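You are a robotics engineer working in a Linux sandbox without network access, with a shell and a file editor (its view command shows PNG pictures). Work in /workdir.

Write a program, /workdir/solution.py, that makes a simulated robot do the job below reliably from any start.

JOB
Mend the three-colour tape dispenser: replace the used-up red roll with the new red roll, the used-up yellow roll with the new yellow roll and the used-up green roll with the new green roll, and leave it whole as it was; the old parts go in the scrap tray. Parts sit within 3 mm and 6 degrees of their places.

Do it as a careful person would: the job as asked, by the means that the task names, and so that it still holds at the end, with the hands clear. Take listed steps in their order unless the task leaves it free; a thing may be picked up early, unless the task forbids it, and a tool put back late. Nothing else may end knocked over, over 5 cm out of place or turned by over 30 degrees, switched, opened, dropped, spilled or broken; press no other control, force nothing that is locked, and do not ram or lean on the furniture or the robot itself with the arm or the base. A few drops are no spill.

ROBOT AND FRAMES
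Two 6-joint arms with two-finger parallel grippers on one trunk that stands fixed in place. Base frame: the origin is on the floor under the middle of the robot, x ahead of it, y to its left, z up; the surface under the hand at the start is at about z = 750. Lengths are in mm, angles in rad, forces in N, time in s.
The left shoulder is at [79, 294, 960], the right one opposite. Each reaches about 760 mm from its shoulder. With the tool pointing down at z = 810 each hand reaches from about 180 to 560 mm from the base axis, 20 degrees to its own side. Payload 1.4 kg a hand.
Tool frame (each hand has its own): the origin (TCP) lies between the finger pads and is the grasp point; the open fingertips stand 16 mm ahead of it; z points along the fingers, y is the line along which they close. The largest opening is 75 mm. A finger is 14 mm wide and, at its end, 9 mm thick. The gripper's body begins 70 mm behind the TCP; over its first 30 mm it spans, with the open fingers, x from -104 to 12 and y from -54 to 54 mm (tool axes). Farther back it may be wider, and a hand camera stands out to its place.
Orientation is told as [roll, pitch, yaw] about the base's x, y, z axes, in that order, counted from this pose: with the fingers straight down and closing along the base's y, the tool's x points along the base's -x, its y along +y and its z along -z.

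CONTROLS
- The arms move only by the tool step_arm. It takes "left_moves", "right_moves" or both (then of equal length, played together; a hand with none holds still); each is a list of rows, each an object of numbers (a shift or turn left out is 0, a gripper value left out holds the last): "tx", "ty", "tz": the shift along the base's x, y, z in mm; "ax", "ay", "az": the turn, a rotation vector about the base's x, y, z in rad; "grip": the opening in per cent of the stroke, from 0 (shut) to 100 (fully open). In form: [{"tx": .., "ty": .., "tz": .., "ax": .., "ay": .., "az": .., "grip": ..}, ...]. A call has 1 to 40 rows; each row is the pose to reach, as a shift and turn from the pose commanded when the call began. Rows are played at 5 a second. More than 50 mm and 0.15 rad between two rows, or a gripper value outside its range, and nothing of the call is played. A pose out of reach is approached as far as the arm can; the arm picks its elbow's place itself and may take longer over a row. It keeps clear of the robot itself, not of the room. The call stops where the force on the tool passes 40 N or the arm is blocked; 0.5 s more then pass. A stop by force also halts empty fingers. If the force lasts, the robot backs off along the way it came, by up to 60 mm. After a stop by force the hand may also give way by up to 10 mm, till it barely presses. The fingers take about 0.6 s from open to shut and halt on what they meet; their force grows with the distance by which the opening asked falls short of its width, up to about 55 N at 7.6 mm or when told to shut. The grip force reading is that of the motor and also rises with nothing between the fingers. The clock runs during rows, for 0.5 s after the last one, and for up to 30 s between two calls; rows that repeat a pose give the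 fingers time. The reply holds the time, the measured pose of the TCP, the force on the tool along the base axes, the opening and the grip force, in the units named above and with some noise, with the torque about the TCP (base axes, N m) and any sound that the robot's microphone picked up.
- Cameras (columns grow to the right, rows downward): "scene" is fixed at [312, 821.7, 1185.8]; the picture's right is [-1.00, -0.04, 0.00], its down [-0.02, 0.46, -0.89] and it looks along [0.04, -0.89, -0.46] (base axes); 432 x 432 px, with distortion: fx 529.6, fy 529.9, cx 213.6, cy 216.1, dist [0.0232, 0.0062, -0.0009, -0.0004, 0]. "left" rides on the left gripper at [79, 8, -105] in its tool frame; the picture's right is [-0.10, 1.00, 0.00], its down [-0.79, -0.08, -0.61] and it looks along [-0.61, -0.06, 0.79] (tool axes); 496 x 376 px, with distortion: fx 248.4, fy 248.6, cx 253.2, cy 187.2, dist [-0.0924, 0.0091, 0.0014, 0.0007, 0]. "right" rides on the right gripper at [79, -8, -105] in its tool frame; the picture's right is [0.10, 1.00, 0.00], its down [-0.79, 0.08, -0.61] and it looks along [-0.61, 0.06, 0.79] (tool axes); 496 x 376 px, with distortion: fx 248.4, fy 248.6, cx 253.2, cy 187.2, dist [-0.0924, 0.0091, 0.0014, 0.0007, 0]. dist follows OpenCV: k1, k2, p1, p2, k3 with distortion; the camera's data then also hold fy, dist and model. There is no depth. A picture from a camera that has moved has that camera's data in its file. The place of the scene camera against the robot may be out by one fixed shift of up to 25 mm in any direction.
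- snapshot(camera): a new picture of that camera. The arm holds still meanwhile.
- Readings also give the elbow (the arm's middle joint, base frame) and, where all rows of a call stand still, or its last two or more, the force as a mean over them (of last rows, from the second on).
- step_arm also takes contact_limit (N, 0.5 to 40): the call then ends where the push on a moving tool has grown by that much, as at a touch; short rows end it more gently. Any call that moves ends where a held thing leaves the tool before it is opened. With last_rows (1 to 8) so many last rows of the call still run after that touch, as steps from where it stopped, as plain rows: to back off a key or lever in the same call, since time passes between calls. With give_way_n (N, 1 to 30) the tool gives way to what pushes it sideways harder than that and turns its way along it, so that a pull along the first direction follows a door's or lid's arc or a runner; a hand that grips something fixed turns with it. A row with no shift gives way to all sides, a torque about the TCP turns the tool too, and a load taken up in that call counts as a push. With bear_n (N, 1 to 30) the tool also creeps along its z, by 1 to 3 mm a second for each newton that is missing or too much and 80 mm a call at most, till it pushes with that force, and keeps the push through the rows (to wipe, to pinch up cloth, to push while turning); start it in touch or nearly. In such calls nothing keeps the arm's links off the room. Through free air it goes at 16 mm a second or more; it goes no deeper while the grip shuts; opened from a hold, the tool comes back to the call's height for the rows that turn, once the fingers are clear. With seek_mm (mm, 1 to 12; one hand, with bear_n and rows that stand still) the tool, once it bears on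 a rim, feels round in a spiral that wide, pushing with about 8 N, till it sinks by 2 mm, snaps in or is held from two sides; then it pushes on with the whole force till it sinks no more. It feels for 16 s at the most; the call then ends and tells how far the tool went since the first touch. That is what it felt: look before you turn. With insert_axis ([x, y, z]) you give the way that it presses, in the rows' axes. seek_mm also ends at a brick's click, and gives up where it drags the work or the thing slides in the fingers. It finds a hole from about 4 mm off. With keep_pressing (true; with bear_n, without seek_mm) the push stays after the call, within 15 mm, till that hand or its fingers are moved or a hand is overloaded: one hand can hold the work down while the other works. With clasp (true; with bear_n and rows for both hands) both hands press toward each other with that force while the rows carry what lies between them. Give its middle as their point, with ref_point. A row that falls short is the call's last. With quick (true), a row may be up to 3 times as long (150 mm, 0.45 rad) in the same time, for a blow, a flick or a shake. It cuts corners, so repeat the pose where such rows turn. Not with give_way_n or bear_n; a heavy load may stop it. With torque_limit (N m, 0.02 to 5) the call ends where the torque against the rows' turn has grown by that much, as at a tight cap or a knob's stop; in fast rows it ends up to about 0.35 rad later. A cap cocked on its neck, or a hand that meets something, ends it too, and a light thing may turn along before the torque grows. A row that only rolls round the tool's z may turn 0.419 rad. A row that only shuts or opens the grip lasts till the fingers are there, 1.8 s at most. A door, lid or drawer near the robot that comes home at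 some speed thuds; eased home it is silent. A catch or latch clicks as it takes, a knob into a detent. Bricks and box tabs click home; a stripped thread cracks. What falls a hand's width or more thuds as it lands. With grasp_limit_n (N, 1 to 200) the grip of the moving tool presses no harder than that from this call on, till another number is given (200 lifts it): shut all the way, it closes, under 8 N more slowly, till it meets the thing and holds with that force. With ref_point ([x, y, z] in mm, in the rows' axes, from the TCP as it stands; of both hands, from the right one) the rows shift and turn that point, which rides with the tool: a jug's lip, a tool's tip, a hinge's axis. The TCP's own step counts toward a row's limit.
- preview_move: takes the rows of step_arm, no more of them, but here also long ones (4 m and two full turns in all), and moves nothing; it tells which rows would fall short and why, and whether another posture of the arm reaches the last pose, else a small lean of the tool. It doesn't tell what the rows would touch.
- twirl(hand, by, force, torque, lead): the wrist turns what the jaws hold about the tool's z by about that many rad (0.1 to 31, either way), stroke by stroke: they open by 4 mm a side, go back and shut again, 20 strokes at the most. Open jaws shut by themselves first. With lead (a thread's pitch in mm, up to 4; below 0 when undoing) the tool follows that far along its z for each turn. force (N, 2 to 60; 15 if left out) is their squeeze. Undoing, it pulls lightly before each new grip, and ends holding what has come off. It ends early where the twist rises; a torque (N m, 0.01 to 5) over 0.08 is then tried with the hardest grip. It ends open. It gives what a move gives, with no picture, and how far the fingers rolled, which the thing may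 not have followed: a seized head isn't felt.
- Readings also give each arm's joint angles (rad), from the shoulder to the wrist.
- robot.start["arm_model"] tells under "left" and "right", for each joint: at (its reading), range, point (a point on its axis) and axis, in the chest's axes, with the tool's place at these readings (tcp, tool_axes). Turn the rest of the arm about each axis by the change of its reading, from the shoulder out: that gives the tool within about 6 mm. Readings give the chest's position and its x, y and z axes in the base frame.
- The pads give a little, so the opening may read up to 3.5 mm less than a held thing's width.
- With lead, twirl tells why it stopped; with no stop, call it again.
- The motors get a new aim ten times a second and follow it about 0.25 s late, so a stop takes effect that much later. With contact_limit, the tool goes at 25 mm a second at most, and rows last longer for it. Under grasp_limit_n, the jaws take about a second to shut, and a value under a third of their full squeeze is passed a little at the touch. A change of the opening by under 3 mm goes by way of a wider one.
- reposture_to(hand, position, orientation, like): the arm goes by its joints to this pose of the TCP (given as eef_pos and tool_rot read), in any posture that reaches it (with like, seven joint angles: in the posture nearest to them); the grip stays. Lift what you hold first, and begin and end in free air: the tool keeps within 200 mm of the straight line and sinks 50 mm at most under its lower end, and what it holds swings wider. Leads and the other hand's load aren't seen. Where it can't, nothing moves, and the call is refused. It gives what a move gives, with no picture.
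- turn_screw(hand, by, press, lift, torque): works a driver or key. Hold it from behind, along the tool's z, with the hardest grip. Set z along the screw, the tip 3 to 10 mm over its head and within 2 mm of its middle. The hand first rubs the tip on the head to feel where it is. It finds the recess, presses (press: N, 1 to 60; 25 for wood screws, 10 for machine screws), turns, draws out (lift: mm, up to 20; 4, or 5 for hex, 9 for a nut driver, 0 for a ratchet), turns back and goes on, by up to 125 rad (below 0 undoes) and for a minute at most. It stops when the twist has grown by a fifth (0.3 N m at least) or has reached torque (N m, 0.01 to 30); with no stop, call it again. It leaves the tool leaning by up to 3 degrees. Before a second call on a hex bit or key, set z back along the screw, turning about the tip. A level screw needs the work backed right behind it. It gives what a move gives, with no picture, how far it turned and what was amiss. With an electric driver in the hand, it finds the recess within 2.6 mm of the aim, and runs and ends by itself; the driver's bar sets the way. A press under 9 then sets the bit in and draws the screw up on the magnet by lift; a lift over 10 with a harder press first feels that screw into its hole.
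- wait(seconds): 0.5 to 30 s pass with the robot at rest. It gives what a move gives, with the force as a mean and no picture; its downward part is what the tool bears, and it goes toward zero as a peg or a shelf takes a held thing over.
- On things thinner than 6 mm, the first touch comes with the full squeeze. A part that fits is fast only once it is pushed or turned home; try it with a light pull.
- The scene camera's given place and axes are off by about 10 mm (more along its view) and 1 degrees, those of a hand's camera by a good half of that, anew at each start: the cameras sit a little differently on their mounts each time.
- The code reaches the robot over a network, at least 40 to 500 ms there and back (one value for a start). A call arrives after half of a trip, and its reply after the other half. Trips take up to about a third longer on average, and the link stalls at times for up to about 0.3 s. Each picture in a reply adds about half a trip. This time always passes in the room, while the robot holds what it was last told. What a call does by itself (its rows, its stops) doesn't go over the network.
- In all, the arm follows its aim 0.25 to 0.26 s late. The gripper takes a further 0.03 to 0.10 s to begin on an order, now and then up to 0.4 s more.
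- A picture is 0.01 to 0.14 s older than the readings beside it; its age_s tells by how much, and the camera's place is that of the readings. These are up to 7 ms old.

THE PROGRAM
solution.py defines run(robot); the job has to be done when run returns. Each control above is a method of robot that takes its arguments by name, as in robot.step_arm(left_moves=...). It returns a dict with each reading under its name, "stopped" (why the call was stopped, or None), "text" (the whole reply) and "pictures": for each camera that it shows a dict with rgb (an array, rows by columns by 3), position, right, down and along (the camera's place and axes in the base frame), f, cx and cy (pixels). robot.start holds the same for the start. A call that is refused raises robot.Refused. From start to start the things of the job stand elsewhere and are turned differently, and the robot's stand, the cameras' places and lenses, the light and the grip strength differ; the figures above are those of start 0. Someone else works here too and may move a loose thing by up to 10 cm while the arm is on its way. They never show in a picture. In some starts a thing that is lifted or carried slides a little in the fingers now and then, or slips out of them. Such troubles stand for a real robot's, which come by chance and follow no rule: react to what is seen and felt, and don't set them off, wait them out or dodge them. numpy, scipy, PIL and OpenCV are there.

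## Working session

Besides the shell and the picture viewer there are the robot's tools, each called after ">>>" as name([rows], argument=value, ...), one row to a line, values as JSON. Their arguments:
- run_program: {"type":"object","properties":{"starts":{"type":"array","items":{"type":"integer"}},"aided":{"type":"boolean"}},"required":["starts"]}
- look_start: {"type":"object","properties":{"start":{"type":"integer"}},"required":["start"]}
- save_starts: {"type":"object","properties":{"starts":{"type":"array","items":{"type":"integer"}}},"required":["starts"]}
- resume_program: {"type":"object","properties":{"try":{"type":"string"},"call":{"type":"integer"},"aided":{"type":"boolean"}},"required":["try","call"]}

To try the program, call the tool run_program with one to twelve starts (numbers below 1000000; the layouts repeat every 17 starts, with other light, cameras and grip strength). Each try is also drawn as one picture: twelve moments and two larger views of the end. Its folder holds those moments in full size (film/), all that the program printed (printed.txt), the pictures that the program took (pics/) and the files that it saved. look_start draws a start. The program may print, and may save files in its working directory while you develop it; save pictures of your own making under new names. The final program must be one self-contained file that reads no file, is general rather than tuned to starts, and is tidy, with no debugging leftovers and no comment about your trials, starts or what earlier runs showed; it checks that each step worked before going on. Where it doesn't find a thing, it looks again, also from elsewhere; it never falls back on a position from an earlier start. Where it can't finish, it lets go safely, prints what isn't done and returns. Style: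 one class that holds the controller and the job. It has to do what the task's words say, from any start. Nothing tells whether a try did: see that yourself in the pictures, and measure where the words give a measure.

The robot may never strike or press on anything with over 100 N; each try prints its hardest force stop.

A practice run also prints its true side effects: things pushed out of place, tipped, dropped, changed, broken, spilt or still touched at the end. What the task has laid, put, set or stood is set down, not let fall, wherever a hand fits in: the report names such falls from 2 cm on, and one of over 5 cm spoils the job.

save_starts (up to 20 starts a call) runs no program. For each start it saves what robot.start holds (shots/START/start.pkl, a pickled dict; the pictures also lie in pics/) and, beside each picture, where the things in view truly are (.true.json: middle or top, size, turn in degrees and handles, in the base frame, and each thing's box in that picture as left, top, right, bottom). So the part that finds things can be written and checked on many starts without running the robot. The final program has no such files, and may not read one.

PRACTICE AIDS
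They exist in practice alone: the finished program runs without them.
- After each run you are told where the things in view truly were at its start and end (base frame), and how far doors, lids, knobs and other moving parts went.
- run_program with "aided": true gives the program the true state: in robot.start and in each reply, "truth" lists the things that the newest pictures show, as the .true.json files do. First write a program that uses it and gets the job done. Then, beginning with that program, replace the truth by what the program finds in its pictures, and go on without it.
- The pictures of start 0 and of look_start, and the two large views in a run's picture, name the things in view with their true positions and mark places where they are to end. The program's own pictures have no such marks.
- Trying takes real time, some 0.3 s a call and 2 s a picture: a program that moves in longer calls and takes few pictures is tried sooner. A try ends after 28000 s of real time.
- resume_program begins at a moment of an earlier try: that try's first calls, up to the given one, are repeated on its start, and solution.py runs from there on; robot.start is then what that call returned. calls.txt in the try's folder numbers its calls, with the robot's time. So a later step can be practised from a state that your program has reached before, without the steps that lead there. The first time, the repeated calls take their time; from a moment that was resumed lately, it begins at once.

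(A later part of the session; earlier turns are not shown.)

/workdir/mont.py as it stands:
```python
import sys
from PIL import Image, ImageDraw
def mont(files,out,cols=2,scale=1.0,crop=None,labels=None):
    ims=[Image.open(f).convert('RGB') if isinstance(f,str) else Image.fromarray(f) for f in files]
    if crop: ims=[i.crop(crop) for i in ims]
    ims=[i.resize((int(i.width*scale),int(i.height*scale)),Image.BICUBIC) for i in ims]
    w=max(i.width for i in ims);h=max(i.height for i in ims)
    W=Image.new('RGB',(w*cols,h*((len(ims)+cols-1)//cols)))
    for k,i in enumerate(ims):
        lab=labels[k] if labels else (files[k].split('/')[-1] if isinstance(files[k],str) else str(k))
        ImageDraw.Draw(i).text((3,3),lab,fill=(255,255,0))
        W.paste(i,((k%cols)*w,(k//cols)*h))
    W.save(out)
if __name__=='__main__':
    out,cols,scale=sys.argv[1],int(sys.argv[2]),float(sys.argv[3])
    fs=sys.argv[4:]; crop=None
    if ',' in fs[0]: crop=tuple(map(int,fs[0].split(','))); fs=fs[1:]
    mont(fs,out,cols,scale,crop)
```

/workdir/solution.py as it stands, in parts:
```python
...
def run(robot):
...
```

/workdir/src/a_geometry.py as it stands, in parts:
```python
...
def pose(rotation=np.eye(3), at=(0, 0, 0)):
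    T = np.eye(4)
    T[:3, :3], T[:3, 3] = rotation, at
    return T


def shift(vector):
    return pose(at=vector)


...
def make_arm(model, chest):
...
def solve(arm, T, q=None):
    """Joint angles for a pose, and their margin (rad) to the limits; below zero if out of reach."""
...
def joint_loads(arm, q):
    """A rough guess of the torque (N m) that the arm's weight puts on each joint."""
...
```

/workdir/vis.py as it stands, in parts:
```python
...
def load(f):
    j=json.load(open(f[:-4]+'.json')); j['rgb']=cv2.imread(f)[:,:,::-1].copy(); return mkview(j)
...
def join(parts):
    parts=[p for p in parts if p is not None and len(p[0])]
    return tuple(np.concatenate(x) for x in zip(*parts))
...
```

```bash
cd /workdir; cat src/b_vision.py src/c_models.py
```

```text
# ------------------------------------------------------------------- fitting edges in pictures
# A model maps the eye's place (in the model's frame) to its edges and its solids. Edges are four
# arrays: points, directions, the way to the edge's inner side, and the change of colour that is
# expected on going there (zero for any).

LIGHT, DARK, ANY = np.ones(3) / 3, -np.ones(3) / 3, np.zeros(3)
HUE = {"red": np.array([0.8, -0.6, -0.2]), "yellow": np.array([0.4, 0.3, -0.7]),
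       "green": np.array([-0.7, 0.8, -0.1])}


def make_view(picture):
    u, _, vt = np.linalg.svd(np.c_[picture["right"], picture["down"], picture["along"]])
    image = np.asarray(picture["rgb"], np.float32)
    sample = image[:int(0.45 * len(image))].reshape(-1, 3)
    return Record(image=image * (120 / max(np.percentile(sample.mean(1), 70), 40)),
                  camera=pose(u @ vt, picture["position"]), solids=[], slopes={},
                  focal=np.array([picture["f"], picture.get("fy", picture["f"])]),
                  centre=np.array([picture["cx"], picture["cy"]]),
                  dist=np.array(picture.get("dist", np.zeros(5)), float))


def project(view, points):
    depth = np.maximum(points[..., 2], 1.0)
    x, y = points[..., 0] / depth, points[..., 1] / depth
    k1, k2, p1, p2, k3 = view.dist
    r = np.minimum(x * x + y * y, 3.0)
    bent = [x * k + 2 * p1 * x * y + p2 * (r + 2 * x * x), y * k + p1 * (r + 2 * y * y) + 2 * p2 * x * y]
    return np.stack(bent, -1) * view.focal + view.centre


def on_level(view, pixels, height):
    """Where the rays of the pixels meet a level plane, in the base frame."""
    K = np.array([[view.focal[0], 0, view.centre[0]], [0, view.focal[1], view.centre[1]], [0, 0, 1]])
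    flat = cv2.undistortPoints(np.asarray(pixels, float).reshape(-1, 1, 2), K, view.dist)[:, 0]
    rays = np.c_[flat, np.ones(len(flat))] @ view.camera[:3, :3].T
    eye = view.camera[:3, 3]
    return eye + rays * ((height - eye[2]) / np.minimum(rays[:, 2:], -1e-3))


def in_sight(view, points, solids=(), border=4):
    """The pixels of points given in the camera's frame, and which of them can be seen."""
    pixels = project(view, points)
    size = np.array(view.image.shape[1::-1])
    seen = (points[:, 2] > 20) & (pixels > border).all(1) & (pixels < size - 1 - border).all(1)
    seen[seen] = ~hidden(points[seen], list(solids) + view.solids)
    return pixels, seen


def visible_edges(view, model, T):
    (points, along, inward, change), solids = model(inverse(T)[:3, 3])
    pixels, seen = in_sight(view, apply(T, points), moved(T, solids))
    points, along, inward, change, pixels = (a[seen] for a in (points, along, inward, change, pixels))
    normals = unit(project(view, apply(T, points + 0.1 * along)) - pixels)[:, ::-1] * [-1, 1]
    inside = project(view, apply(T, points + 0.1 * inward)) - pixels
    return points, pixels, normals * np.where((inside * normals).sum(1) < 0, -1, 1)[:, None], change


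def edge_strength(step, change):
    return np.where(np.abs(change).sum(-1) > 0, (step * change).sum(-1), np.abs(step).mean(-1))


def search_edges(view, pixels, normals, change, reach):
    """The offsets and strengths of the four best edges along each normal."""
    offsets = np.arange(-reach - 1.5, reach + 1.51, 0.5)
    profile = 0
    for aside in (-1, 0, 1):
        at = (pixels + aside * normals[:, ::-1] * [-1, 1])[:, None] + normals[:, None] * offsets[:, None]
        profile += cv2.remap(view.image, at.astype(np.float32), None, cv2.INTER_LINEAR,
                             borderMode=cv2.BORDER_REPLICATE) / 3
    step = (profile[:, 4:] + profile[:, 3:-1] - profile[:, 1:-3] - profile[:, :-4]) / 2
    strength = edge_strength(step, change[:, None])
    a, b, c = strength[:, :-2], strength[:, 1:-1], strength[:, 2:]
    peaks = np.where((b > a) & (b >= c) & (b > 3), b, 0)
    places = offsets[3:-3] + np.clip(0.25 * (a - c) / np.minimum(a - 2 * b + c, -1e-6), -0.5, 0.5)
    best = np.argsort(-peaks, 1)[:, :4]
    return np.take_along_axis(places, best, 1), np.take_along_axis(peaks, best, 1)


def track(view, model, start, slack, play, reaches=(5, 3, 2), prior=None):
    """Refine a pose (camera frame) that is known to about `slack` mm and `play` rad."""
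    T, prior = start, start if prior is None else prior
    stiffness = np.diag(1 / np.repeat([slack, play], 3) ** 2)
    for reach in reaches:
        points, pixels, normals, change = visible_edges(view, model, T)
        if len(points) < 12:
            return Record(T=T, score=0.0, count=0)
        offsets, strength = search_edges(view, pixels, normals, change, reach)
        aims, rows = (pixels * normals).sum(1)[:, None] + offsets, np.arange(len(points))
        for k in range(6):
            sigma = max(0.5, 0.5 * reach * 0.75 ** k)
            placed = apply(T, points)
            pixels = project(view, placed)
            misses = aims - (pixels * normals).sum(1)[:, None]
            weights = np.minimum(strength / 25, 1) / (1 + (misses / sigma) ** 2) ** 2
            pick = weights.argmax(1)
            miss, weight = misses[rows, pick], weights[rows, pick] / (2 * sigma) ** 2
            G = np.stack([((project(view, placed + e / 20) - pixels) * normals).sum(1) * 20
                          for e in np.eye(3)], 1)
            J = np.c_[G, np.cross(placed - T[:3, 3], G)]
            H = J.T @ (J * weight[:, None]) + stiffness
            pull = np.r_[prior[:3, 3] - T[:3, 3], turn_of(prior @ inverse(T))]
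            step = np.linalg.solve(H, J.T @ (weight * miss) + stiffness @ pull)
            T = pose(turn(step[3:]) @ T[:3, :3], T[:3, 3] + step[:3])
    good = (np.abs(miss) < 1) & (strength[rows, pick] > 5)
    return Record(T=T, score=good.mean(), count=good.sum(), spread=np.linalg.inv(H),
                  pixels=pixels, good=good)


def sweep(view, model, T, shifts, blur, keep):
    """The shifted poses at which the model's edges lie best on the picture's."""
    points, _, normals, change = visible_edges(view, model, T)
    if len(points) < 12:
        return []
    if blur not in view.slopes:
        soft = cv2.GaussianBlur(view.image, (0, 0), blur) * blur / 3.2
        view.slopes[blur] = np.stack([cv2.Sobel(soft, -1, 1, 0), cv2.Sobel(soft, -1, 0, 1)], 2)
    few = np.unique(np.linspace(0, len(points) - 1, 100).astype(int))
    pixels = np.rint(project(view, apply(T, points[few]) + shifts[:, None])).astype(int)
    pixels = np.clip(pixels, 0, np.array(view.image.shape[1::-1]) - 1)
    step = (view.slopes[blur][pixels[..., 1], pixels[..., 0]] * normals[few][:, :, None]).sum(2)
    scores = np.clip(edge_strength(step, change[few]) / 20, -0.3, 1).mean(1)
    found = []
    for _ in range(keep):
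        best = scores.argmax()
        found.append(shift(shifts[best]) @ T)
        scores[np.abs(pixels - pixels[best]).max((1, 2)) < 3 * blur] = -1
    return found


def fit(view, model, guess, slack, play, keep=3):
    """Find a model within `slack` mm of a guessed pose in the camera's frame."""
    size = max(norm(guess[:3, 3]), 50) / view.focal[0]
    step = max(1.5 * size, slack / 12)
    ray = axis_pose((0, 0, 0), guess[:3, 3], Y)
    shifts = apply(ray, lattice((slack, max(4 * step, slack / 3)), (slack, step), (slack, step)))
    starts = [guess] + sweep(view, model, guess, shifts, 1.5 if step < 2 * size else 2.5, keep)
    fits = [track(view, model, T, slack, play, prior=guess) for T in starts]
    return max(fits, key=lambda f: f.count * f.score)


# ------------------------------------------------------------------------ shapes of the things

def lines(items, step, trim=1.0):
    """Edges along straight lines, each given as start, end, inner side and change of colour."""
    rows = []
    for start, end, inward, change in items:
        start, span = np.array(start, float), np.subtract(end, start)
        count = max(1, round((norm(span) - 2 * trim) / step) + 1)
        for t in np.linspace(trim, norm(span) - trim, count + 2)[1:-1]:
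            rows.append([start + unit(span) * t, unit(span), inward, change])
    return tuple(np.array(rows, float).reshape(-1, 4, 3).transpose(1, 0, 2))


def arc(eye, radius, place, inward, change, facing=(-1.0, 1.0)):
    """Edges on a circle round x where the mantle faces the eye so much; inward is (x, radial)."""
    t = np.linspace(0, 2 * np.pi, int(2.4 * radius), endpoint=False)
    out = np.c_[np.zeros(len(t)), np.cos(t), np.sin(t)]
    toward = (unit(eye - out * radius - X * place) * out).sum(1)
    out = out[(toward > facing[0]) & (toward < facing[1])]
    return (out * radius + X * place, np.cross(X, out), out * inward[1] + X * inward[0],
            np.tile(change, (len(out), 1)))


def flanks(eye, radius, start, end, change):
    """The two straight edges in a cylinder's outline."""
    distance, items = np.hypot(eye[1], eye[2]), []
    for side in (-1, 1) if distance > radius + 1 else ():
        t = np.arctan2(eye[2], eye[1]) + side * np.arccos(radius / distance)
        out = np.array([0, np.cos(t), np.sin(t)])
        items.append((out * radius + X * start, out * radius + X * end, -out, change))
    return lines(items, 2.0, 0.0)


def rims(eye, radius, start, end, change):
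    """The round edges in a cylinder's outline."""
    return [arc(eye, radius, place, (0, -1), change, (-1, -0.05)) if side * (eye[0] - place) > 0
            else arc(eye, radius, place, (-side, 0), change, (0.1, 1))
            for side, place in ((-1, start), (1, end))]


def joined(parts):
    return tuple(np.concatenate(arrays) for arrays in zip(*parts))


def spindle_solids(grow):
    return [cylinder(DRUM, -SPINDLE, HALF, grow), cylinder(COLLAR, HALF, SPINDLE, grow),
            cylinder(2.5, -PIN, PIN, grow, 8)]


def ring_model(colour, radius, spindle=None):
    """A new roll or a used-up core; `spindle` tells how far a spindle in it stands out of home."""
    hue = HUE[colour]
    solids = [cylinder(radius, -HALF, HALF, -0.4)]
    if spindle is not None:
        solids += moved(shift(X * spindle), spindle_solids(0.7))

    def model(eye):
        face = np.sign(eye[0]) * HALF
        if radius == ROLL:
            parts = rims(eye, ROLL, -HALF, HALF, hue) + [flanks(eye, ROLL, -HALF, HALF, hue)]
            parts.append(arc(eye, CORE, face, (0, 1), hue * 0.5 + DARK * 0.7))
        else:
            parts = rims(eye, CORE, -HALF, HALF, LIGHT) + [flanks(eye, CORE, -HALF, HALF, LIGHT)]
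            parts += [arc(eye, CORE, side * 3.2, (-side, 0), hue + DARK * 0.36, (0.25, 1)) for side in (-1, 1)]
        if spindle is None:
            parts.append(arc(eye, BORE, face, (0, 1), LIGHT))
        return joined(parts), solids
    return model


def spindle_model(eye):
    parts = [flanks(eye, DRUM, 3 - SPINDLE, HALF, DARK), flanks(eye, COLLAR, HALF, SPINDLE, DARK),
             rims(eye, DRUM, 3 - SPINDLE, HALF, DARK)[0], rims(eye, COLLAR, HALF, SPINDLE, DARK)[1]]
    return joined(parts), [cylinder(DRUM, 3 - SPINDLE, HALF, -0.4), cylinder(COLLAR, HALF, SPINDLE, -0.4)]


def dispenser_shape():
    half, base, slot = 7.35, -30.7, 3.7
    outer = 81 + half
    wall = [(-46.5, -8.8), (-25, 12), (-7.9, 12), (7.9, 12), (24, 12), (50, -0.3)]
    brow, foot = np.array([0, 84.8, -0.3]), np.array([0, 97.3, base])
    items, solids = [], []
    for x in (-81, -27, 27, 81):
        for side in (-1, 1):
            face = x + side * half
            items += [((face, *wall[k]), (face, *wall[k + 1]), -side * X, LIGHT if abs(face) < 85 else ANY)
                      for k in (0, 1, 3, 4)]
            items.append(((x - half, side * 7.9, 12), (x + half, side * 7.9, 12), side * Y, LIGHT))
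        for outline in ([(-46.5, base), *wall[:3], (-slot, 5.4), (-slot, base)],
                        [(slot, base), (slot, 5.4), *wall[3:], (50, base)],
                        [(-slot, base), (slot, base), (slot, -2.5), (-slot, -2.5)]):
            solids.append(solid([(x + side * half, *p) for p in outline for side in (-1, 1)], -0.4))
    front = [(50, base), wall[-1], brow[1:], foot[1:]]
    solids.append(solid([(side * outer, *p) for p in front for side in (-1, 1)], -0.4))
    for colour, x in BAY.items():
        items.append(((x - 27 + half, *wall[-1]), (x + 27 - half, *wall[-1]), Y, LIGHT))
        left, right, hue = X * (x - 13.9), X * (x + 13.9), HUE[colour]
        for a, b in ((np.array([0, 54, -0.3]), np.array([0, 72, -0.3])),
                     (brow + (foot - brow) * 0.22 + Y * 0.3, brow + (foot - brow) * 0.77 + Y * 0.3)):
            items += [(a + left, a + right, b - a, hue), (b + left, b + right, a - b, hue),
                      (a + left, b + left, X, hue), (a + right, b + right, -X, hue)]
    for side in (-1, 1):
        items.append(((side * outer, -46.5, base), foot + side * outer * X, Z, LIGHT))
        items.append(((side * outer, *wall[-1]), brow + side * outer * X, -side * X, ANY))
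    items.append((foot - outer * X, foot + outer * X, Z, LIGHT))
    return lines(items, 4.0, 0.0), solids + [box((-89.5, -54, -AXLE_HEIGHT), (89.5, 100, base - 1))]


DISPENSER_EDGES, DISPENSER_SOLIDS = dispenser_shape()
FINGER = [(6.5, 15, 2.7), (-6.4, 15, 2.7), (6.5, -12, 7.5), (-25.5, -12, 7.5), (6.5, -48, 22.4),
          (-38, -30, 10), (6.5, -62, 24), (-62, -48, 14), (-100, -62, 14)]


def finger_model(width):
    """The outline of both fingers as their own camera sees it; FINGER holds x, z and thickness."""
    items = []
    for side in (-1, 1):
        def at(x, z, thick):
            return np.array([x, side * (width / 2 + thick), z])
        tip, heel = at(6.5, 15, 0), at(-6.4, 15, 0)
        items += [(tip, at(*FINGER[0]), -Z, DARK), (at(*FINGER[0]), at(*FINGER[2]), -side * Y, DARK),
                  (at(*FINGER[2]), at(6.5, -43, 20.3), -side * Y, DARK), (tip, heel, side * Y, DARK),
                  (heel, at(-32, -21, 0), side * Y, DARK)]
    edges = joined([lines(items, 2.0, 0.5), lines(items[::5], 0.4, 0.6)])
    return lambda eye: (edges, [])


def hand_solids(width, grow):
    solids = [box((-104, -58, -100), (12, 58, -60))]
    for side in (-1, 1):
        for part in (FINGER[:4], FINGER[2:6], FINGER[4:]):
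            corners = [(x, side * (width / 2 + k * thick), z) for x, z, thick in part for k in (0, 1)]
            solids.append(solid(corners, grow))
    return solids


def nominal_camera(hand):
    right, along = unit([-0.0975 * SIDE[hand], 0.9952, 0]), np.array([-0.6091, -0.0596 * SIDE[hand], 0.7908])
    along = unit(along - right * (along @ right))
    return pose(np.c_[right, np.cross(along, right), along], (79.2, 7.7 * SIDE[hand], -104.3))
```

```bash
cd /workdir; cat src/d_find.py t_find.py; cat base.py
```

```text
# ------------------------------------------------------------------- finding things by colour

def colour_blobs(view, colour):
    """The middles and areas of the patches of one of the tapes' colours."""
    image = cv2.GaussianBlur(view.image, (0, 0), 0.8)
    level = image.mean(2)
    plain = (image.max(2) - image.min(2) < 0.3 * level) & (level > 60)
    if plain.any():
        image = image / unit(np.median(image[plain], 0))
    hue, saturation, value = cv2.split(cv2.cvtColor(image / 441, cv2.COLOR_RGB2HSV).astype(np.float32))
    middle, spread, least = {"red": (0, 16, 0.5), "yellow": (46, 12, 0.55), "green": (135, 28, 0.38)}[colour]
    mask = (np.abs((hue - middle + 180) % 360 - 180) < spread) & (saturation > least) & (value > 0.1)
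    _, _, stats, middles = cv2.connectedComponentsWithStats(mask.astype(np.uint8))
    return [(middle, stat[4]) for middle, stat in zip(middles[1:], stats[1:]) if stat[4] >= 10]


def on_desk(point):
    return 120 < point[0] < 760 and abs(point[1]) < 620


def dispenser_guesses(view):
    """Poses of the dispenser that rows of red, yellow and green patches suggest."""
    guesses = []
    for ahead, height in ((63, 0), (91, -15), (0, 10)):
        spots = {}
        for colour in COLOURS:
            pixels = [middle for middle, _ in colour_blobs(view, colour)]
            places = on_level(view, pixels, TABLE + AXLE_HEIGHT + height) if pixels else []
            spots[colour] = [p for p in places if on_desk(p)]
        for red in spots["red"]:
            for green in spots["green"]:
                middle = (red + green) / 2
                if abs(norm(red - green) - 108) < 22 and any(norm(p - middle) < 12 for p in spots["yellow"]):
                    guesses.append(axis_pose(middle, red - green, Z) @ shift((0, -ahead, -height)))
    return guesses


def roll_guesses(view, colour):
    """Places of patches that are about as large as a new roll."""
    guesses = []
    for middle, area in colour_blobs(view, colour):
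        place = on_level(view, middle, TABLE + 13)[0]
        size = area * (norm(place - view.camera[:3, 3]) / view.focal[0]) ** 2
        if on_desk(place) and 400 < size < 5000:
            guesses.append(place - Z * 3)
    return guesses


def top_view(view, cells, height, image):
    """An image of the view sampled at the cells of a level plane, and which cells it shows."""
    points = np.c_[cells.reshape(-1, 2), np.full(cells[..., 0].size, height)]
    pixels, seen = in_sight(view, apply(inverse(view.camera), points))
    pixels = pixels.reshape(cells.shape).astype(np.float32)
    return cv2.remap(image, pixels, None, cv2.INTER_LINEAR), seen.reshape(cells.shape[:2])


def tray_edges():
    items = []
    for k in (0, 1):
        for side in (-1, 1):
            out, along = side * np.eye(3)[k], np.eye(3)[1 - k] * (TRAY.half[1 - k] - 14)
            for height in (2, TRAY.rim - 1):
                middle = out * TRAY.half[k] + Z * height
                items.append((middle - along, middle + along, -out, DARK))
    return lines(items, 5.0)


def tray_model(eye, edges=tray_edges()):
    points, _, inward, _ = edges
    near_side = ((points - eye) * inward).sum(1) > 0
    outline = near_side == (points[:, 2] < TRAY.rim / 2)
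    return tuple(a[outline] for a in edges), []


CELL = 4.0
CELLS = np.stack(np.meshgrid(np.arange(100, 780, CELL), np.arange(-640, 640, CELL), indexing="ij"), -1)


def tray_guesses(view):
    """Poses at which a dark patch of the scrap tray's size lies in lighter surroundings."""
    grey, seen = top_view(view, CELLS, TABLE + TRAY.rim / 2, view.image.mean(2))
    if seen.sum() < 1500:
        return []
    dark = np.where(seen, np.where(grey < 0.55 * np.percentile(grey[seen], 70), 1, -1), 0).astype(np.float32)
    offsets, found = lattice((140, CELL), (140, CELL)), []
    for degrees in range(0, 180, 10):
        local = offsets @ spin(Z, degrees)[:2, :2]
        beyond = (np.abs(local) - TRAY.half).max(1).reshape(71, 71)
        inner, outer = beyond < -6, (beyond > 14) & (beyond < 34)
        inside = cv2.filter2D(dark, -1, inner / np.float32(inner.sum()), borderType=cv2.BORDER_CONSTANT)
        around = cv2.filter2D(dark, -1, outer / np.float32(outer.sum()), borderType=cv2.BORDER_CONSTANT)
        match = np.minimum(inside, -1.5 * around) + 0.3 * (inside - around)
        cell = np.unravel_index(match.argmax(), match.shape)
        found.append((match[cell], shift((*CELLS[cell], TABLE)) @ spin(Z, degrees)))
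    return [T for match, T in sorted(found, key=lambda f: -f[0])[:3] if match > 0.6]

import pickle,time,glob,json
exec(''.join(open(f).read() for f in sorted(glob.glob('src/[a-d]*.py'))))
np.set_printoptions(precision=1,suppress=True)
def truth(s):
    T={}
    for f in glob.glob(f'shots/{s}/pics/*.true.json'):
        for t in json.load(open(f))['things']: T[t['name']]=t
    return T
dm=lambda eye:(DISPENSER_EDGES,DISPENSER_SOLIDS+[cylinder(17,x-18,x+18) for x in BAY.values()])
for s in range(17):
    st=pickle.load(open(f'shots/{s}/start.pkl','rb'));T=truth(s);t0=time.time()
    for c in('scene','left','right'):
        v=make_view(st['pictures'][c]);o=f'{s} {c:5}'
        if c!='scene':
            f=fit(v,finger_model(st[c+'_gripper_width']),inverse(nominal_camera(c)),14,.008);o+=f' F{f.score:.2f}'
            v.solids=moved(f.T,hand_solids(75,3))
        W=inverse(v.camera)
        fs=[fit(v,dm,W@g,15,.08,1) for g in dispenser_guesses(v)]
        if fs:
            f=max(fs,key=lambda f:f.count*f.score);o+=f" D{len(fs)} {f.score:.2f}/{f.count} e{norm((v.camera@f.T)[:3,3]-T['used-up yellow roll']['centre']):.0f}"
        fs=[fit(v,tray_model,W@g,20,.08,1) for g in tray_guesses(v)]
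        if fs:
            f=max(fs,key=lambda f:f.count*f.score);o+=f" | T {f.score:.2f}/{f.count} e{norm((v.camera@f.T)[:2,3]-T['scrap tray']['centre'][:2]):.0f}"
        for col in COLOURS:
            o+=' | '+col[0]
            for g in roll_guesses(v,col):
                f=fit(v,ring_model(col,ROLL),W@axis_pose(g,Z,X),25,.06,2);e=norm((v.camera@f.T)[:3,3]-T[col+' roll']['centre'])
                if f.score>.4 or e<50:o+=f" {f.score:.2f}/{f.count} e{e:.0f}"
        print(o)
print(time.time()-t0)
import numpy as np, cv2, pickle, os, sys, json
from scipy.spatial.transform import Rotation as Rot
np.set_printoptions(precision=2,suppress=True,linewidth=160)
R0=np.diag([-1.,1.,-1.])
def rpy2R(r): return Rot.from_euler('xyz',r).as_matrix()@R0
def R2rpy(R): return Rot.from_matrix(R@R0.T).as_euler('xyz')
def rv(v): return Rot.from_rotvec(v).as_matrix()
def vr(R): return Rot.from_matrix(R).as_rotvec()
def Rz(a): return rv([0,0,a])
class B:
    def __init__(s,robot):
        s.r=robot; s.last=robot.start; s.log=[]
        s.cmd={h:s.pose(h) for h in('left','right')}
        s.n=0
    def pose(s,h):
        return np.array(s.last[h+'_eef_pos'],float), rpy2R(s.last[h+'_tool_rot'])
    def keep(s,res,tag=''):
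        s.n+=1
        if "t" in res: s.last=res
        s.log.append((tag,res,{h:(p.copy(),R.copy()) for h,(p,R) in s.cmd.items()}))
        return res
    def save(s):
        pickle.dump(s.log,open('log.pkl','wb'))
    def move(s,h,p=None,R=None,grip=None,step=35,astep=0.12,hold=1,**kw):
        p0,Ra=s.cmd[h]
        p=p0 if p is None else np.array(p,float); R=Ra if R is None else R
        d=p-p0; w=vr(R@Ra.T)
        n=int(max(1,np.ceil(np.linalg.norm(d)/step),np.ceil(np.linalg.norm(w)/astep)))
        rows=[]
        for k in list(range(1,n+1))+[n]*hold:
            f=k/n
            row=dict(zip(('tx','ty','tz','ax','ay','az'),map(float,[*(d*f),*(w*f)])))
            if grip is not None: row['grip']=float(grip)
            rows.append(row)
        res=s.r.step_arm(**{h+'_moves':rows},**kw)
        s.cmd[h]=(p,R)
        s.keep(res,'move')
        q,Q=s.pose(h)
        print(f"[{s.n}] t{res['t']} {h} cmd{p} err{q-p} rot err{np.degrees(vr(Q@R.T))} F{res[h+'_force']} w{res[h+'_gripper_width']} gf{res[h+'_gripper_force']} stop={res['stopped']}")
        return res
    def snap(s,c,tag=''):
        res=s.r.snapshot(camera=c); s.keep(res,'snap '+c+' '+tag); return res
def tr(res,name,near=None):
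    L=[t for t in res['truth'] if t['name']==name]
    if near is not None: L.sort(key=lambda t:np.linalg.norm(np.array(t['centre'])-near))
    return L[0] if L else None
def show(res,*names):
    for t in res.get('truth',[]):
        if any(n in t['name'] for n in names): print('     ',t['name'],t.get('centre'),t.get('yaw'),t.get('tilt'))
def frame(z,x):
    z=np.array(z,float);z/=np.linalg.norm(z);x=np.array(x,float);x=x-z*(x@z);x/=np.linalg.norm(x)
    return np.c_[x,np.cross(z,x),z]
class Arm:
    def __init__(s,model,chest):
        k=[i for i,a in enumerate(model['axis']) if np.linalg.norm(a)>.5]; s.k=k
        s.q0=np.array(model['at'])[k]; s.rng=np.array(model['range'])[k]
        s.pt=np.array(model['point'])[k]+chest; s.ax=np.array(model['axis'])[k]; s.ax/=np.linalg.norm(s.ax,axis=1)[:,None]
        s.p0=np.array(model['tcp'])+chest; U,_,V=np.linalg.svd(np.array(model['tool_axes']).T); s.R0=U@V
    def fk(s,q,full=False):
        R=np.eye(3);t=np.zeros(3);P=[];A=[]
        for i in range(6):
            P.append(R@s.pt[i]+t);A.append(R@s.ax[i])
            Q=cv2.Rodrigues(s.ax[i]*(q[i]-s.q0[i]))[0]
            t=R@(s.pt[i]-Q@s.pt[i])+t;R=R@Q
        if full: return R@s.p0+t,R@s.R0,np.array(P),np.array(A)
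        return R@s.p0+t,R@s.R0
    def ik(s,p,R,q,it=40):
        q=np.array(q,float)
        for _ in range(it):
            a,Q,P,A=s.fk(q,True)
            e=np.r_[(p-a)/200,vr(R@Q.T)]
            n=np.linalg.norm(e)
            if n<1e-4: break
            J=np.r_[np.cross(A,a-P).T/200,A.T]
            d=J.T@np.linalg.solve(J@J.T+1e-3*min(1,n*10)*np.eye(6),e)
            q=np.clip(q+d*min(1,.4/np.abs(d).max()),s.rng[:,0],s.rng[:,1])
        m=np.minimum(q-s.rng[:,0],s.rng[:,1]-q).min()
        return q,(m if n<2e-3 else -n)
def _binit(s):
    c=np.array(s.last['chest position'])
    am=s.last.get('arm_model') or pickle.load(open('/workdir/shots/0/start.pkl','rb'))['arm_model']
    s.arm={h:Arm(am[h],np.array([0,0,960.])) for h in('left','right')}
B.kin=_binit
def _q(s,h): return np.array(s.last[h+'_joint angles'])[s.arm[h].k]
B.q=_q
def _jmove(s,h,p,R,grip=None,seed=None,hold=1,**kw):
    A=s.arm[h]; p0,Ra=s.cmd[h]; p=np.array(p,float)
    q0,_=A.ik(p0,Ra,s.q(h)); q1,m=A.ik(p,R,q0 if seed is None else seed,100)
    if m<=0:
        q1,m=A.ik(p,R,[0.3,.6,1.2,.5,1.57,0],100)
    if m<=0: print('NO IK',h,p,q1,m); return None
    for n in range(1,39):
        ps=[A.fk(q0+(q1-q0)*k/n) for k in range(n+1)]
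        if all(np.linalg.norm(a[0]-b[0])<42 and np.linalg.norm(vr(a[1]@b[1].T))<.135 for a,b in zip(ps,ps[1:])): break
    rows=[]
    for a,Q in ps[1:]+[ps[-1]]*hold:
        row=dict(zip(('tx','ty','tz','ax','ay','az'),map(float,[*(a-p0),*vr(Q@Ra.T)])))
        if grip is not None: row['grip']=float(grip)
        rows.append(row)
    res=s.r.step_arm(**{h+'_moves':rows},**kw); s.cmd[h]=(p,R); s.keep(res,'jmove')
    a,Q=s.pose(h)
    print(f"[{s.n}] t{res['t']} {h} J cmd{p} q{q1} err{a-p} rot err{np.degrees(vr(Q@R.T))} F{res[h+'_force']} w{res[h+'_gripper_width']} stop={res['stopped']}",[l for l in res['text'].split('\n') if 'out of reach' in l])
    return res
B.jmove=_jmove
def tool(psi,lean=0,side=0):
    """yaw psi, lean toward the camera side, side tilt about the horizontal x direction (deg)"""
    return Rz(np.radians(psi))@R0@rv([np.radians(side),0,0])@rv([0,-np.radians(lean),0])
```

```bash
cd /workdir; sed -i 's|hue, saturation, value = cv2.split(cv2.cvtColor(image / 441, cv2.COLOR_RGB2HSV).astype(np.float32))|hue, saturation, value = cv2.split(cv2.cvtColor(np.float32(image / 441), cv2.COLOR_RGB2HSV))|' src/d_find.py; python3 t_find.py; cat shots/0/pics/000_scene.true.json | head -c 3500
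```

```text
0 scene D6 0.97/488 e21 | T 1.00/100 e18 | r 0.98/151 e29 | y 0.86/133 e24 | g 0.79/122 e24
0 left  F0.62 D9 0.98/472 e10 | T 1.00/79 e11 | r 0.07/3 e31 | y | g 0.87/133 e14
0 right F0.93 D3 0.75/325 e15 | T 0.84/76 e26 | r 0.65/99 e23 | y 0.82/124 e13 | g 0.83/126 e19
1 scene D3 0.97/469 e22 | T 0.86/86 e46 | r 0.86/133 e41 | y 0.89/137 e34 | g 0.97/150 e29
1 left  F0.97 D9 1.00/518 e24 | T 1.00/80 e25 | r 1.00/55 e40 | y 0.95/101 e40 | g
1 right F0.99 D9 0.99/521 e9 | T 0.57/39 e24 | r 0.96/146 e13 | y 0.87/130 e12 | g 0.90/136 e13
2 scene D6 0.94/475 e23 | T 1.00/100 e4 | r 0.89/136 e18 | y 0.86/132 e19 | g 0.91/128 e22
2 left  F0.86 D6 0.76/357 e15 | T 1.00/81 e8 | r 0.83/124 e31 | y 0.89/17 e36 | g
2 right F1.00 D11 1.00/416 e31 | T 0.97/96 e34 | r 0.82/98 e26 | y 0.85/126 e29 | g 0.89/135 e28
3 scene D3 0.92/367 e35 | T 0.70/70 e37 | r 0.86/133 e30 | y 0.90/138 e35 | g 0.95/146 e29
3 left  F0.93 D6 0.99/391 e15 | T 1.00/90 e12 | r 0.77/92 e23 | y 1.00/24 e24 | g
3 right F1.00 D9 0.99/530 e18 | T 0.90/65 e50 | r 0.87/129 e16 | y | g 0.94/144 e25
4 scene | T 0.39/39 e19 | r 0.81/124 e14 | y 0.81/124 e21 | g 0.84/129 e21
4 left  F0.97 D6 0.97/507 e23 | T 0.97/83 e12 | r | y | g
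4 right F0.97 D11 0.95/395 e27 | T 0.78/39 e42 | r 0.93/141 e25 | y 0.90/133 e23 | g 0.88/133 e24
5 scene D6 0.95/471 e32 | T 0.96/96 e25 | r 0.57/89 e55 | y 0.54/82 e61 | g 0.61/95 e17
5 left  F0.99 D9 0.96/461 e10 | T 0.97/90 e12 | r | y 0.57/87 e17 | g 0.78/119 e18
5 right F0.94 D3 0.71/303 e5 | T 0.65/43 e30 | r 0.81/123 e15 | y 0.68/41 e18 | g 0.80/94 e10
6 scene D6 0.96/507 e41 | T 0.90/90 e36 | r 0.92/140 e39 | y 0.97/150 e37 | g 1.00/153 e36
6 left  F0.89 D9 0.99/506 e19 | T 1.00/88 e16 | r | y 0.86/131 e25 | g 0.94/144 e24
6 right F1.00 D9 0.99/523 e10 | T 0.41/24 e612 | r | y 0.86/127 e9 | g 0.94/142 e7
7 scene D9 0.95/479 e15 | T 0.97/97 e18 | r 0.82/126 e27 | y 0.82/127 e29 | g 0.99/151 e26
7 left  F0.89 D6 1.00/486 e16 | T 0.19/12 e512 | r 0.80/122 e24 | y 0.84/128 e24 | g 0.93/142 e31
7 right F1.00 D3 0.91/396 e7 | T 0.97/75 e21 | r 0.83/126 e11 | y 0.85/126 e5 | g 0.87/127 e12
8 scene D3 0.96/391 e35 | T 0.82/82 e24 | r 0.58/89 e50 | y 0.50/77 e85 | g 0.48/74 e106
8 left  F0.95 D9 1.00/509 e23 | T 1.00/92 e21 | r 0.89/24 e41 | y 0.89/72 e44 | g
8 right F1.00 D9 0.99/528 e8 | T 1.00/95 e1 | r 0.83/125 e13 | y 0.93/129 e9 | g
9 scene D3 0.98/518 e28 | T 0.69/69 e52 | r 0.63/97 e99 | y 0.55/86 e73 | g 0.61/94 e82
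9 left  F0.93 D6 0.99/385 e29 | T 1.00/79 e25 | r 0.94/77 e76 | y 0.95/146 e36 | g
9 right F1.00 | T 0.49/35 e641 | r 0.97/148 e23 | y 0.94/144 e28 | g
10 scene D3 0.76/399 e34 | T 0.44/44 e57 | r 0.77/118 e33 | y 0.54/83 e58 | g 0.67/103 e43
10 left  F0.97 D8 0.90/452 e10 | T 0.55/46 e17 | r | y | g 0.56/87 e22
10 right F0.99 D9 1.00/522 e15 | T 0.91/43 e39 | r 0.86/130 e15 0.41/63 e693 | y 0.80/20 e10 | g 0.89/136 e18
11 scene D3 0.98/519 e25 | T 0.88/88 e18 | r 0.81/122 e35 | y 0.82/126 e36 | g 0.96/147 e33
11 left  F0.82 D8 0.91/353 e10 | T 1.00/79 e10 | r 1.00/15 e27 | y 0.75/15 e33 | g 0.86/130 e11
11 right F0.99 D6 0.98/331 e28 | T 0.95/35 e39 | r 0.84/128 e21 | y 0.99/151 e34 | g 0.85/127 e23
12 scene D3 0.96/468 e16 | T 1.00/100 e30 | r 0.69/106 e18 | y 0.65/101 e17 | g 0.75/115 e12
12 left  F0.76 D9 0.99/466 e15 | T 1.00/83 e6 | r 0.79/112 e16 | y 0.91/139 e17 | g
12 right F1.00 D6 0.81/409 e10 | T 0.72/43 e22 | r 1.00/57 e8 | y 0.91/136 e11 | g 0.86/129 e11
13 scene D3 0.91/421 e31 | T 0.75/75 e54 | r 0.49/76 e108 | y 0.49/75 e133 | g
13 left  F0.86 D4 0.92/318 e39 | T 0.97/66 e19 | r | y | g
13 right F0.98 D6 0.90/474 e16 | T 1.00/61 e30 | r | y 0.82/126 e29 | g 1.00/127 e16
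14 scene D7 0.96/469 e19 | T 0.70/70 e89 | r 0.99/152 e31 | y 1.00/153 e30 | g 0.95/145 e31
14 left  F0.94 D1 0.06/27 e117 | T 1.00/78 e42 | r 0.99/152 e68 | y 0.48/71 e141 | g 0.86/132 e80
14 right F0.95 D6 0.89/313 e17 | T 1.00/42 e21 | r 0.85/126 e11 | y 0.79/61 e14 | g 0.83/126 e17
15 scene D3 0.94/492 e5 | T 0.81/81 e3 | r 0.95/146 e14 | y 0.90/139 e17 | g 0.93/142 e14
15 left  F0.84 D9 0.97/498 e13 | T 1.00/82 e3 | r 0.87/98 e30 | y 0.82/125 e16 | g 0.93/64 e18
15 right F0.99 D12 0.99/534 e23 | T 1.00/49 e34 | r 0.82/54 e26 | y 0.83/126 e21 | g 0.97/148 e27
16 scene D9 0.94/468 e24 | T 0.51/51 e34 | r 0.68/104 e8 | y 0.50/77 e40 | g
16 left  F1.00 D9 1.00/507 e9 | T 0.98/60 e5 | r 0.92/141 e16 | y | g 0.67/45 e13
16 right F1.00 | r 0.89/136 e26 | y 0.83/121 e16 | g 0.85/130 e18
8.385888814926147
{"time_s": 0.0, "things": [{"name": "three-colour tape dispenser", "centre": [370.0, 90.0, 778.0], "size": [179.0, 154.0, 57.0], "yaw": -143.0, "tilt": 0, "foot_top_z": [750.0, 807.0], "box": [139, 196, 283, 289]}, {"name": "ribbed spindle", "centre": [427.0, 105.0, 795.0], "size": [30.0, 30.0, 49.0], "yaw": -147.0, "tilt": 90, "foot_top_z": [780.0, 810.0], "box": [159, 219, 187, 236]}, {"name": "ribbed spindle", "centre": [384.0, 72.0, 795.0], "size": [30.0, 30.0, 49.0], "yaw": -147.0, "tilt": 90, "foot_top_z": [780.0, 810.0], "box": [189, 211, 215, 227]}, {"name": "ribbed spindle", "centre": [341.0, 40.0, 795.0], "size": [30.0, 30.0, 49.0], "yaw": -147.0, "tilt": 90, "foot_top_z": [780.0, 810.0], "box": [217, 203, 243, 216]}, {"name": "red roll", "centre": [572.0, -43.0, 759.0], "size": [54.0, 54.0, 19.0], "yaw": -55.0, "tilt": 0, "foot_top_z": [750.0, 769.0], "box": [89, 195, 120, 217]}, {"name": "yellow roll", "centre": [265.0, -298.0, 759.0], "size": [54.0, 54.0, 19.0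], "yaw": 68.0, "tilt": 0, "foot_top_z": [750.0, 769.0], "box": [255, 153, 279, 169]}, {"name": "green roll", "centre": [370.0, -93.0, 759.0], "size": [54.0, 54.0, 19.0], "yaw": 177.0, "tilt": 0, "foot_top_z": [750.0, 769.0], "box": [202, 187, 230, 207]}, {"name": "used-up red roll", "centre": [427.0, 105.0, 795.0], "size": [34.0, 34.0, 19.0], "yaw": 38.0, "tilt": 90, "foot_top_z": [778.0, 812.0], "box": [163, 218, 184, 241]}, {"name": "used-up yellow roll", "centre": [384.0, 72.0, 795.0], "size": [34.0, 34.0, 19.0], "yaw": 38.0, "tilt": 90, "foot_top_z": [778.0, 812.0], "box": [193, 209, 213, 231]}, {"name": "used-up green roll", "centre": [341.0, 40.0, 795.0], "size": [34.0, 34.0, 19.0], "yaw": 38.0, "tilt": 90, "foot_top_z": [778.0, 812.0], "box": [220, 202, 240, 222]}, {"name": "scrap", "top": [471.0, 338.0, 754.0], "size": [124.0, 164.0], "yaw": -86.0}, {"name": "scrap tray", "centre": [471.0, 338.0, 762.0], "size": [130.0, 170.0, 25.0], "yaw": -86.0, "tilt": 0, "foot_top_z": [750.0, 775.0], "box": [25, 305, 185, 393]}, {"name": "supply tray", "centre": [471.0, -228.0, 756.0], "size": [110.0, 270.0, 12.0], "yaw": -95.0, "tilt": 0, "foot_top_z": [750.0, 762.0], "box": [104, 156, 236, 187]}, {"name": "tape spindle", "centre": [622.0, 37.0, 787.0], "size": [26.0, 24.0, 30.0], "yaw": 90.0, "tilt": 90, "foot_top_z": [774.0, 800.0], "box": [57, 204, 70, 209]}, {"name": "empty tape core", "centre": [622.0, 34.0, 787.0], "size": [35.0, 35.0, 12.0], "yaw": 100.0, "tilt": 90, "foot_top_z": [769.0, 804.0], "box": [53, 199, 75, 211]}, {"name": "tape dispenser", "centre": [612.0, 37.0, 776.0], "size": [49.0, 90.0, 52.0], "yaw": -90.0, "tilt": 0, "foot_top_z": [750.0, 801.0], "box": [41, 199, 100, 237]}]}
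```

View /workdir/start0/pics/000_scene.png

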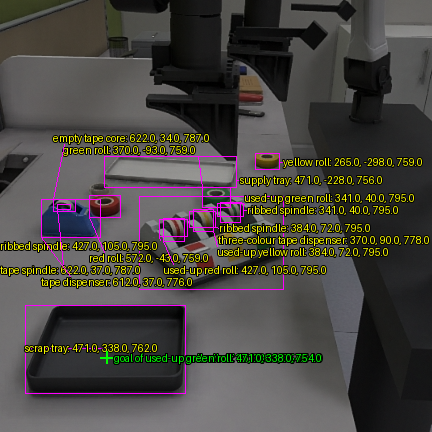

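```bash
cd /workdir; cat > t_lag.py <<'E'
import pickle,glob
exec(''.join(open(f).read() for f in sorted(glob.glob('src/[a-d]*.py'))))
np.set_printoptions(precision=2,suppress=True,linewidth=170)
st=pickle.load(open('shots/0/start.pkl','rb'))
arms={h:make_arm(st['arm_model'][h],shift((0,0,960))) for h in SIDE}
for run in('005_start4','005_start8'):
    L=pickle.load(open(f'runs/{run}/log.pkl','rb'));prev={};last={}
    for tag,res,cmd in L:
        if 't' not in res: continue
        for h in SIDE:
            A=arms[h];q=np.array(res[h+'_joint angles'])[A.used]
            T=pose(cmd[h][1],cmd[h][0])
            if h in prev and np.abs(q-prev[h]).max()>.01:
                qc,m=solve(A,T,q)
                R=pose(Rotation.from_euler('xyz',res[h+'_tool_rot']).as_matrix()@np.diag([-1,1,-1]),res[h+'_eef_pos'])
                qr,_=solve(A,R,q)
                print(run[-1],h[0],'dq',np.degrees(q-prev[h]).round(0),'lag',np.degrees(qc-qr),'load',joint_loads(A,q)[1:4])
            prev[h]=q
E
python3 t_lag.py | head -50; ls runs/003_start8/pics runs/004_start8/pics; ls v | tail -40
```

```text
4 r dq [ 14.  46. -45. -17.  13.  13.] lag [ 0.14  0.38 -0.21 -0.24  0.29  0.01] load [11.65  5.23  0.41]
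4 r dq [ -8.  -1.   2.  15. -12.  73.] lag [-0.21 -0.24  0.12 -0.3  -0.26  0.2 ] load [11.22  4.92  0.09]
4 r dq [   7.   -0.    3.  -17.  -21. -166.] lag [ 0.03  0.35 -0.83  0.56 -0.43 -0.46] load [11.47  5.21  0.39]
4 r dq [  4. -15.  31. -32.  11.  -1.] lag [ 0.27 -0.47  0.44 -0.17  0.54 -0.18] load [10.05  5.29  0.74]
4 r dq [-15.   0.  -1.  16. -23.  -9.] lag [-0.19  0.39 -0.37  0.21 -0.35 -0.18] load [9.8  4.98 0.4 ]
4 r dq [ 22.  27. -57.  44.  32. -18.] lag [ 0.12  1.22 -0.8   1.    0.17 -0.05] load [12.    4.84  0.11]
4 r dq [-27. -47.  75. -26.   0. 105.] lag [-0.39 -0.28  0.14 -0.08 -0.21 -0.1 ] load [7.16 4.68 0.05]
4 r dq [  8.  25. -39.  14.   0.   8.] lag [ 0.07 -0.03  0.51 -0.58  0.06  0.07] load [10.28  4.87  0.05]
4 l dq [ 23.  17.  -4. -29. -42. -60.] lag [ 0.08  0.27  0.08 -0.2  -0.26 -0.2 ] load [7.82 5.13 0.43]
4 l dq [  6.   4.   2. -10.   1.   7.] lag [ 0.12  0.07  0.65 -0.48  0.4   0.3 ] load [8.27 5.1  0.52]
4 r dq [  5.   1.  -1.   0.   0. -54.] lag [ 0.36  0.3  -0.21  0.07  0.07 -0.22] load [10.36  4.88  0.06]
4 r dq [ -7. -20.  32. -28. -25. -34.] lag [-0.32 -0.32  0.33 -0.43 -0.33 -0.29] load [8.34 5.09 0.42]
8 r dq [  8.  36. -28.  -8.   0.   8.] lag [-0.03  0.13 -0.4   0.24  0.16  0.25] load [10.86  4.88  0.05]
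8 r dq [-2.  8. -3. -4.  0. -2.] lag [-0.33  0.99 -1.54  0.46  0.07 -0.21] load [11.5   4.88  0.05]
8 r dq [  7. -23.  39. -31.  13.   5.] lag [ 0.08 -0.34 -0.22  0.19  0.03 -0.01] load [9.39 5.   0.39]
8 r dq [-10.  10. -20.  24. -13.  31.] lag [-0.15  0.2   0.16 -0.19 -0.49  0.38] load [10.31  4.86  0.08]
8 r dq [  0. -12.  20.  -8.  -0.  41.] lag [ 0.03 -0.53  0.26 -0.11 -0.16  0.16] load [8.92 4.72 0.09]
8 r dq [   9.   16.  -28.    2.   -1. -115.] lag [ 0.11  0.28 -0.18 -0.07 -0.05 -0.31] load [10.94  5.1   0.28]
8 r dq [  9.   4.  -6.  12.   1. -43.] lag [ 0.09  0.2  -0.24  0.41  0.05 -0.42] load [11.11  4.89  0.07]
8 r dq [ -9. -20.  36. -31. -20.  -6.] lag [-0.14 -0.25 -0.04  0.11 -0.32 -0.43] load [9.21 4.98 0.39]
8 r dq [  5. -11.  22. -26.  12.  -0.] lag [ 0.09 -0.39  0.2  -0.02  0.05 -0.13] load [7.8  4.98 0.74]
8 r dq [ -9.  29. -51.  56. -23.  -3.] lag [-0.13  0.15 -0.02 -0.04 -0.35 -0.1 ] load [10.82  4.78 -0.01]
8 r dq [ -9. -28.  49. -38.  -1.  -8.] lag [-0.14 -0.22  0.09  0.16 -0.39 -0.47] load [7.62 4.65 0.38]
8 r dq [ 26.  16. -32.  30.  32. -13.] lag [ 0.09  0.3  -0.23  0.18  0.06 -0.3 ] load [9.69 4.81 0.08]
8 r dq [-30. -20.  24.  -4.   0. 102.] lag [-0.22 -0.61  0.46 -0.27 -0.25 -0.05] load [7.2  4.67 0.04]
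8 r dq [  8.  24. -38.  13.  -0.   8.] lag [ 0.1   0.78 -1.17  0.86 -0.02  0.05] load [10.22  4.88  0.06]
8 l dq [ 23.  17.  -5. -29. -42. -60.] lag [ 0.03 -0.02  0.24 -0.31 -0.18 -0.36] load [7.84 5.12 0.43]
8 l dq [  6.   3.   3. -11.   1.   7.] lag [ 0.22  0.53 -0.07 -0.08  0.34  0.2 ] load [8.22 5.09 0.53]
8 r dq [  6.   1.  -2.   1.   0. -54.] lag [ 0.14  0.28 -0.35  0.24 -0.12 -0.33] load [10.37  4.88  0.05]
8 r dq [ -7. -20.  33. -29. -25. -34.] lag [-0.3  -0.1  -0.37  0.47 -0.45 -0.64] load [8.32 5.08 0.42]
runs/003_start8/pics:
000_left.json
000_left.png
000_right.json
000_right.png
000_scene.json
000_scene.png
004_left.json
004_left.png
006_left.json
006_left.png
008_left.json
008_left.png
011_left.json
011_left.png
013_left.json
013_left.png
016_left.json
016_left.png
019_right.json
019_right.png
020_scene.json
020_scene.png
023_left.json
023_left.png
024_scene.json
024_scene.png
029_left.json
029_left.png
030_scene.json
030_scene.png

runs/004_start8/pics:
019_left.json
019_left.png
020_right.json
020_right.png
024_left.json
024_left.png
025_scene.json
025_scene.png
028_left.json
028_left.png
029_right.json
029_right.png
l0.png
m.png
n.png
s0.png
scenes_a.png
scenes_b.png
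scenes_c.png
```

```bash
cd /workdir; cat zoom.py; python3 mont.py v/m.png 3 1 runs/003_start8/pics/013_left.png runs/003_start8/pics/016_left.png runs/003_start8/pics/019_right.png runs/003_start8/pics/029_left.png runs/004_start8/pics/020_right.png runs/004_start8/pics/028_left.png
```

```text
import sys
from PIL import Image
import numpy as np
def g(f,c,s,gain=1.5,gam=.6):
    a=np.array(Image.open(f).convert('RGB').crop(c).resize((int((c[2]-c[0])*s),int((c[3]-c[1])*s)),Image.BICUBIC))/255.
    return Image.fromarray((np.clip(a*gain,0,1)**gam*255).astype('uint8'))
def zoom(items,out='v/m.png',cols=4):
    ims=[g(*i) for i in items]
    w=max(i.width for i in ims);h=max(i.height for i in ims);cols=min(cols,len(ims))
    W=Image.new('RGB',(w*cols,h*((len(ims)+cols-1)//cols)))
    for k,i in enumerate(ims): W.paste(i,((k%cols)*w,(k//cols)*h))
    W.save(out)
from PIL import ImageDraw
def grid(f,c,s,gain=1.3,gam=.8,step=10):
    im=g(f,c,s,gain,gam); d=ImageDraw.Draw(im)
    for x in range((c[0]//step+1)*step,c[2],step):
        X=(x-c[0]+.5)*s; d.line([X,0,X,6],fill=(0,255,255)); 
        if x%(2*step)==0: d.text((X-8,7),str(x),fill=(0,0,255))
        for y in range((c[1]//step+1)*step,c[3],step):
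            Y=(y-c[1]+.5)*s; d.point([X,Y],fill=(0,255,255)); d.point([X+1,Y],fill=(0,0,255))
    for y in range((c[1]//step+1)*step,c[3],step):
        Y=(y-c[1]+.5)*s; d.line([0,Y,6,Y],fill=(0,255,255)); d.text((8,Y-5),str(y),fill=(0,0,255))
    return im
```

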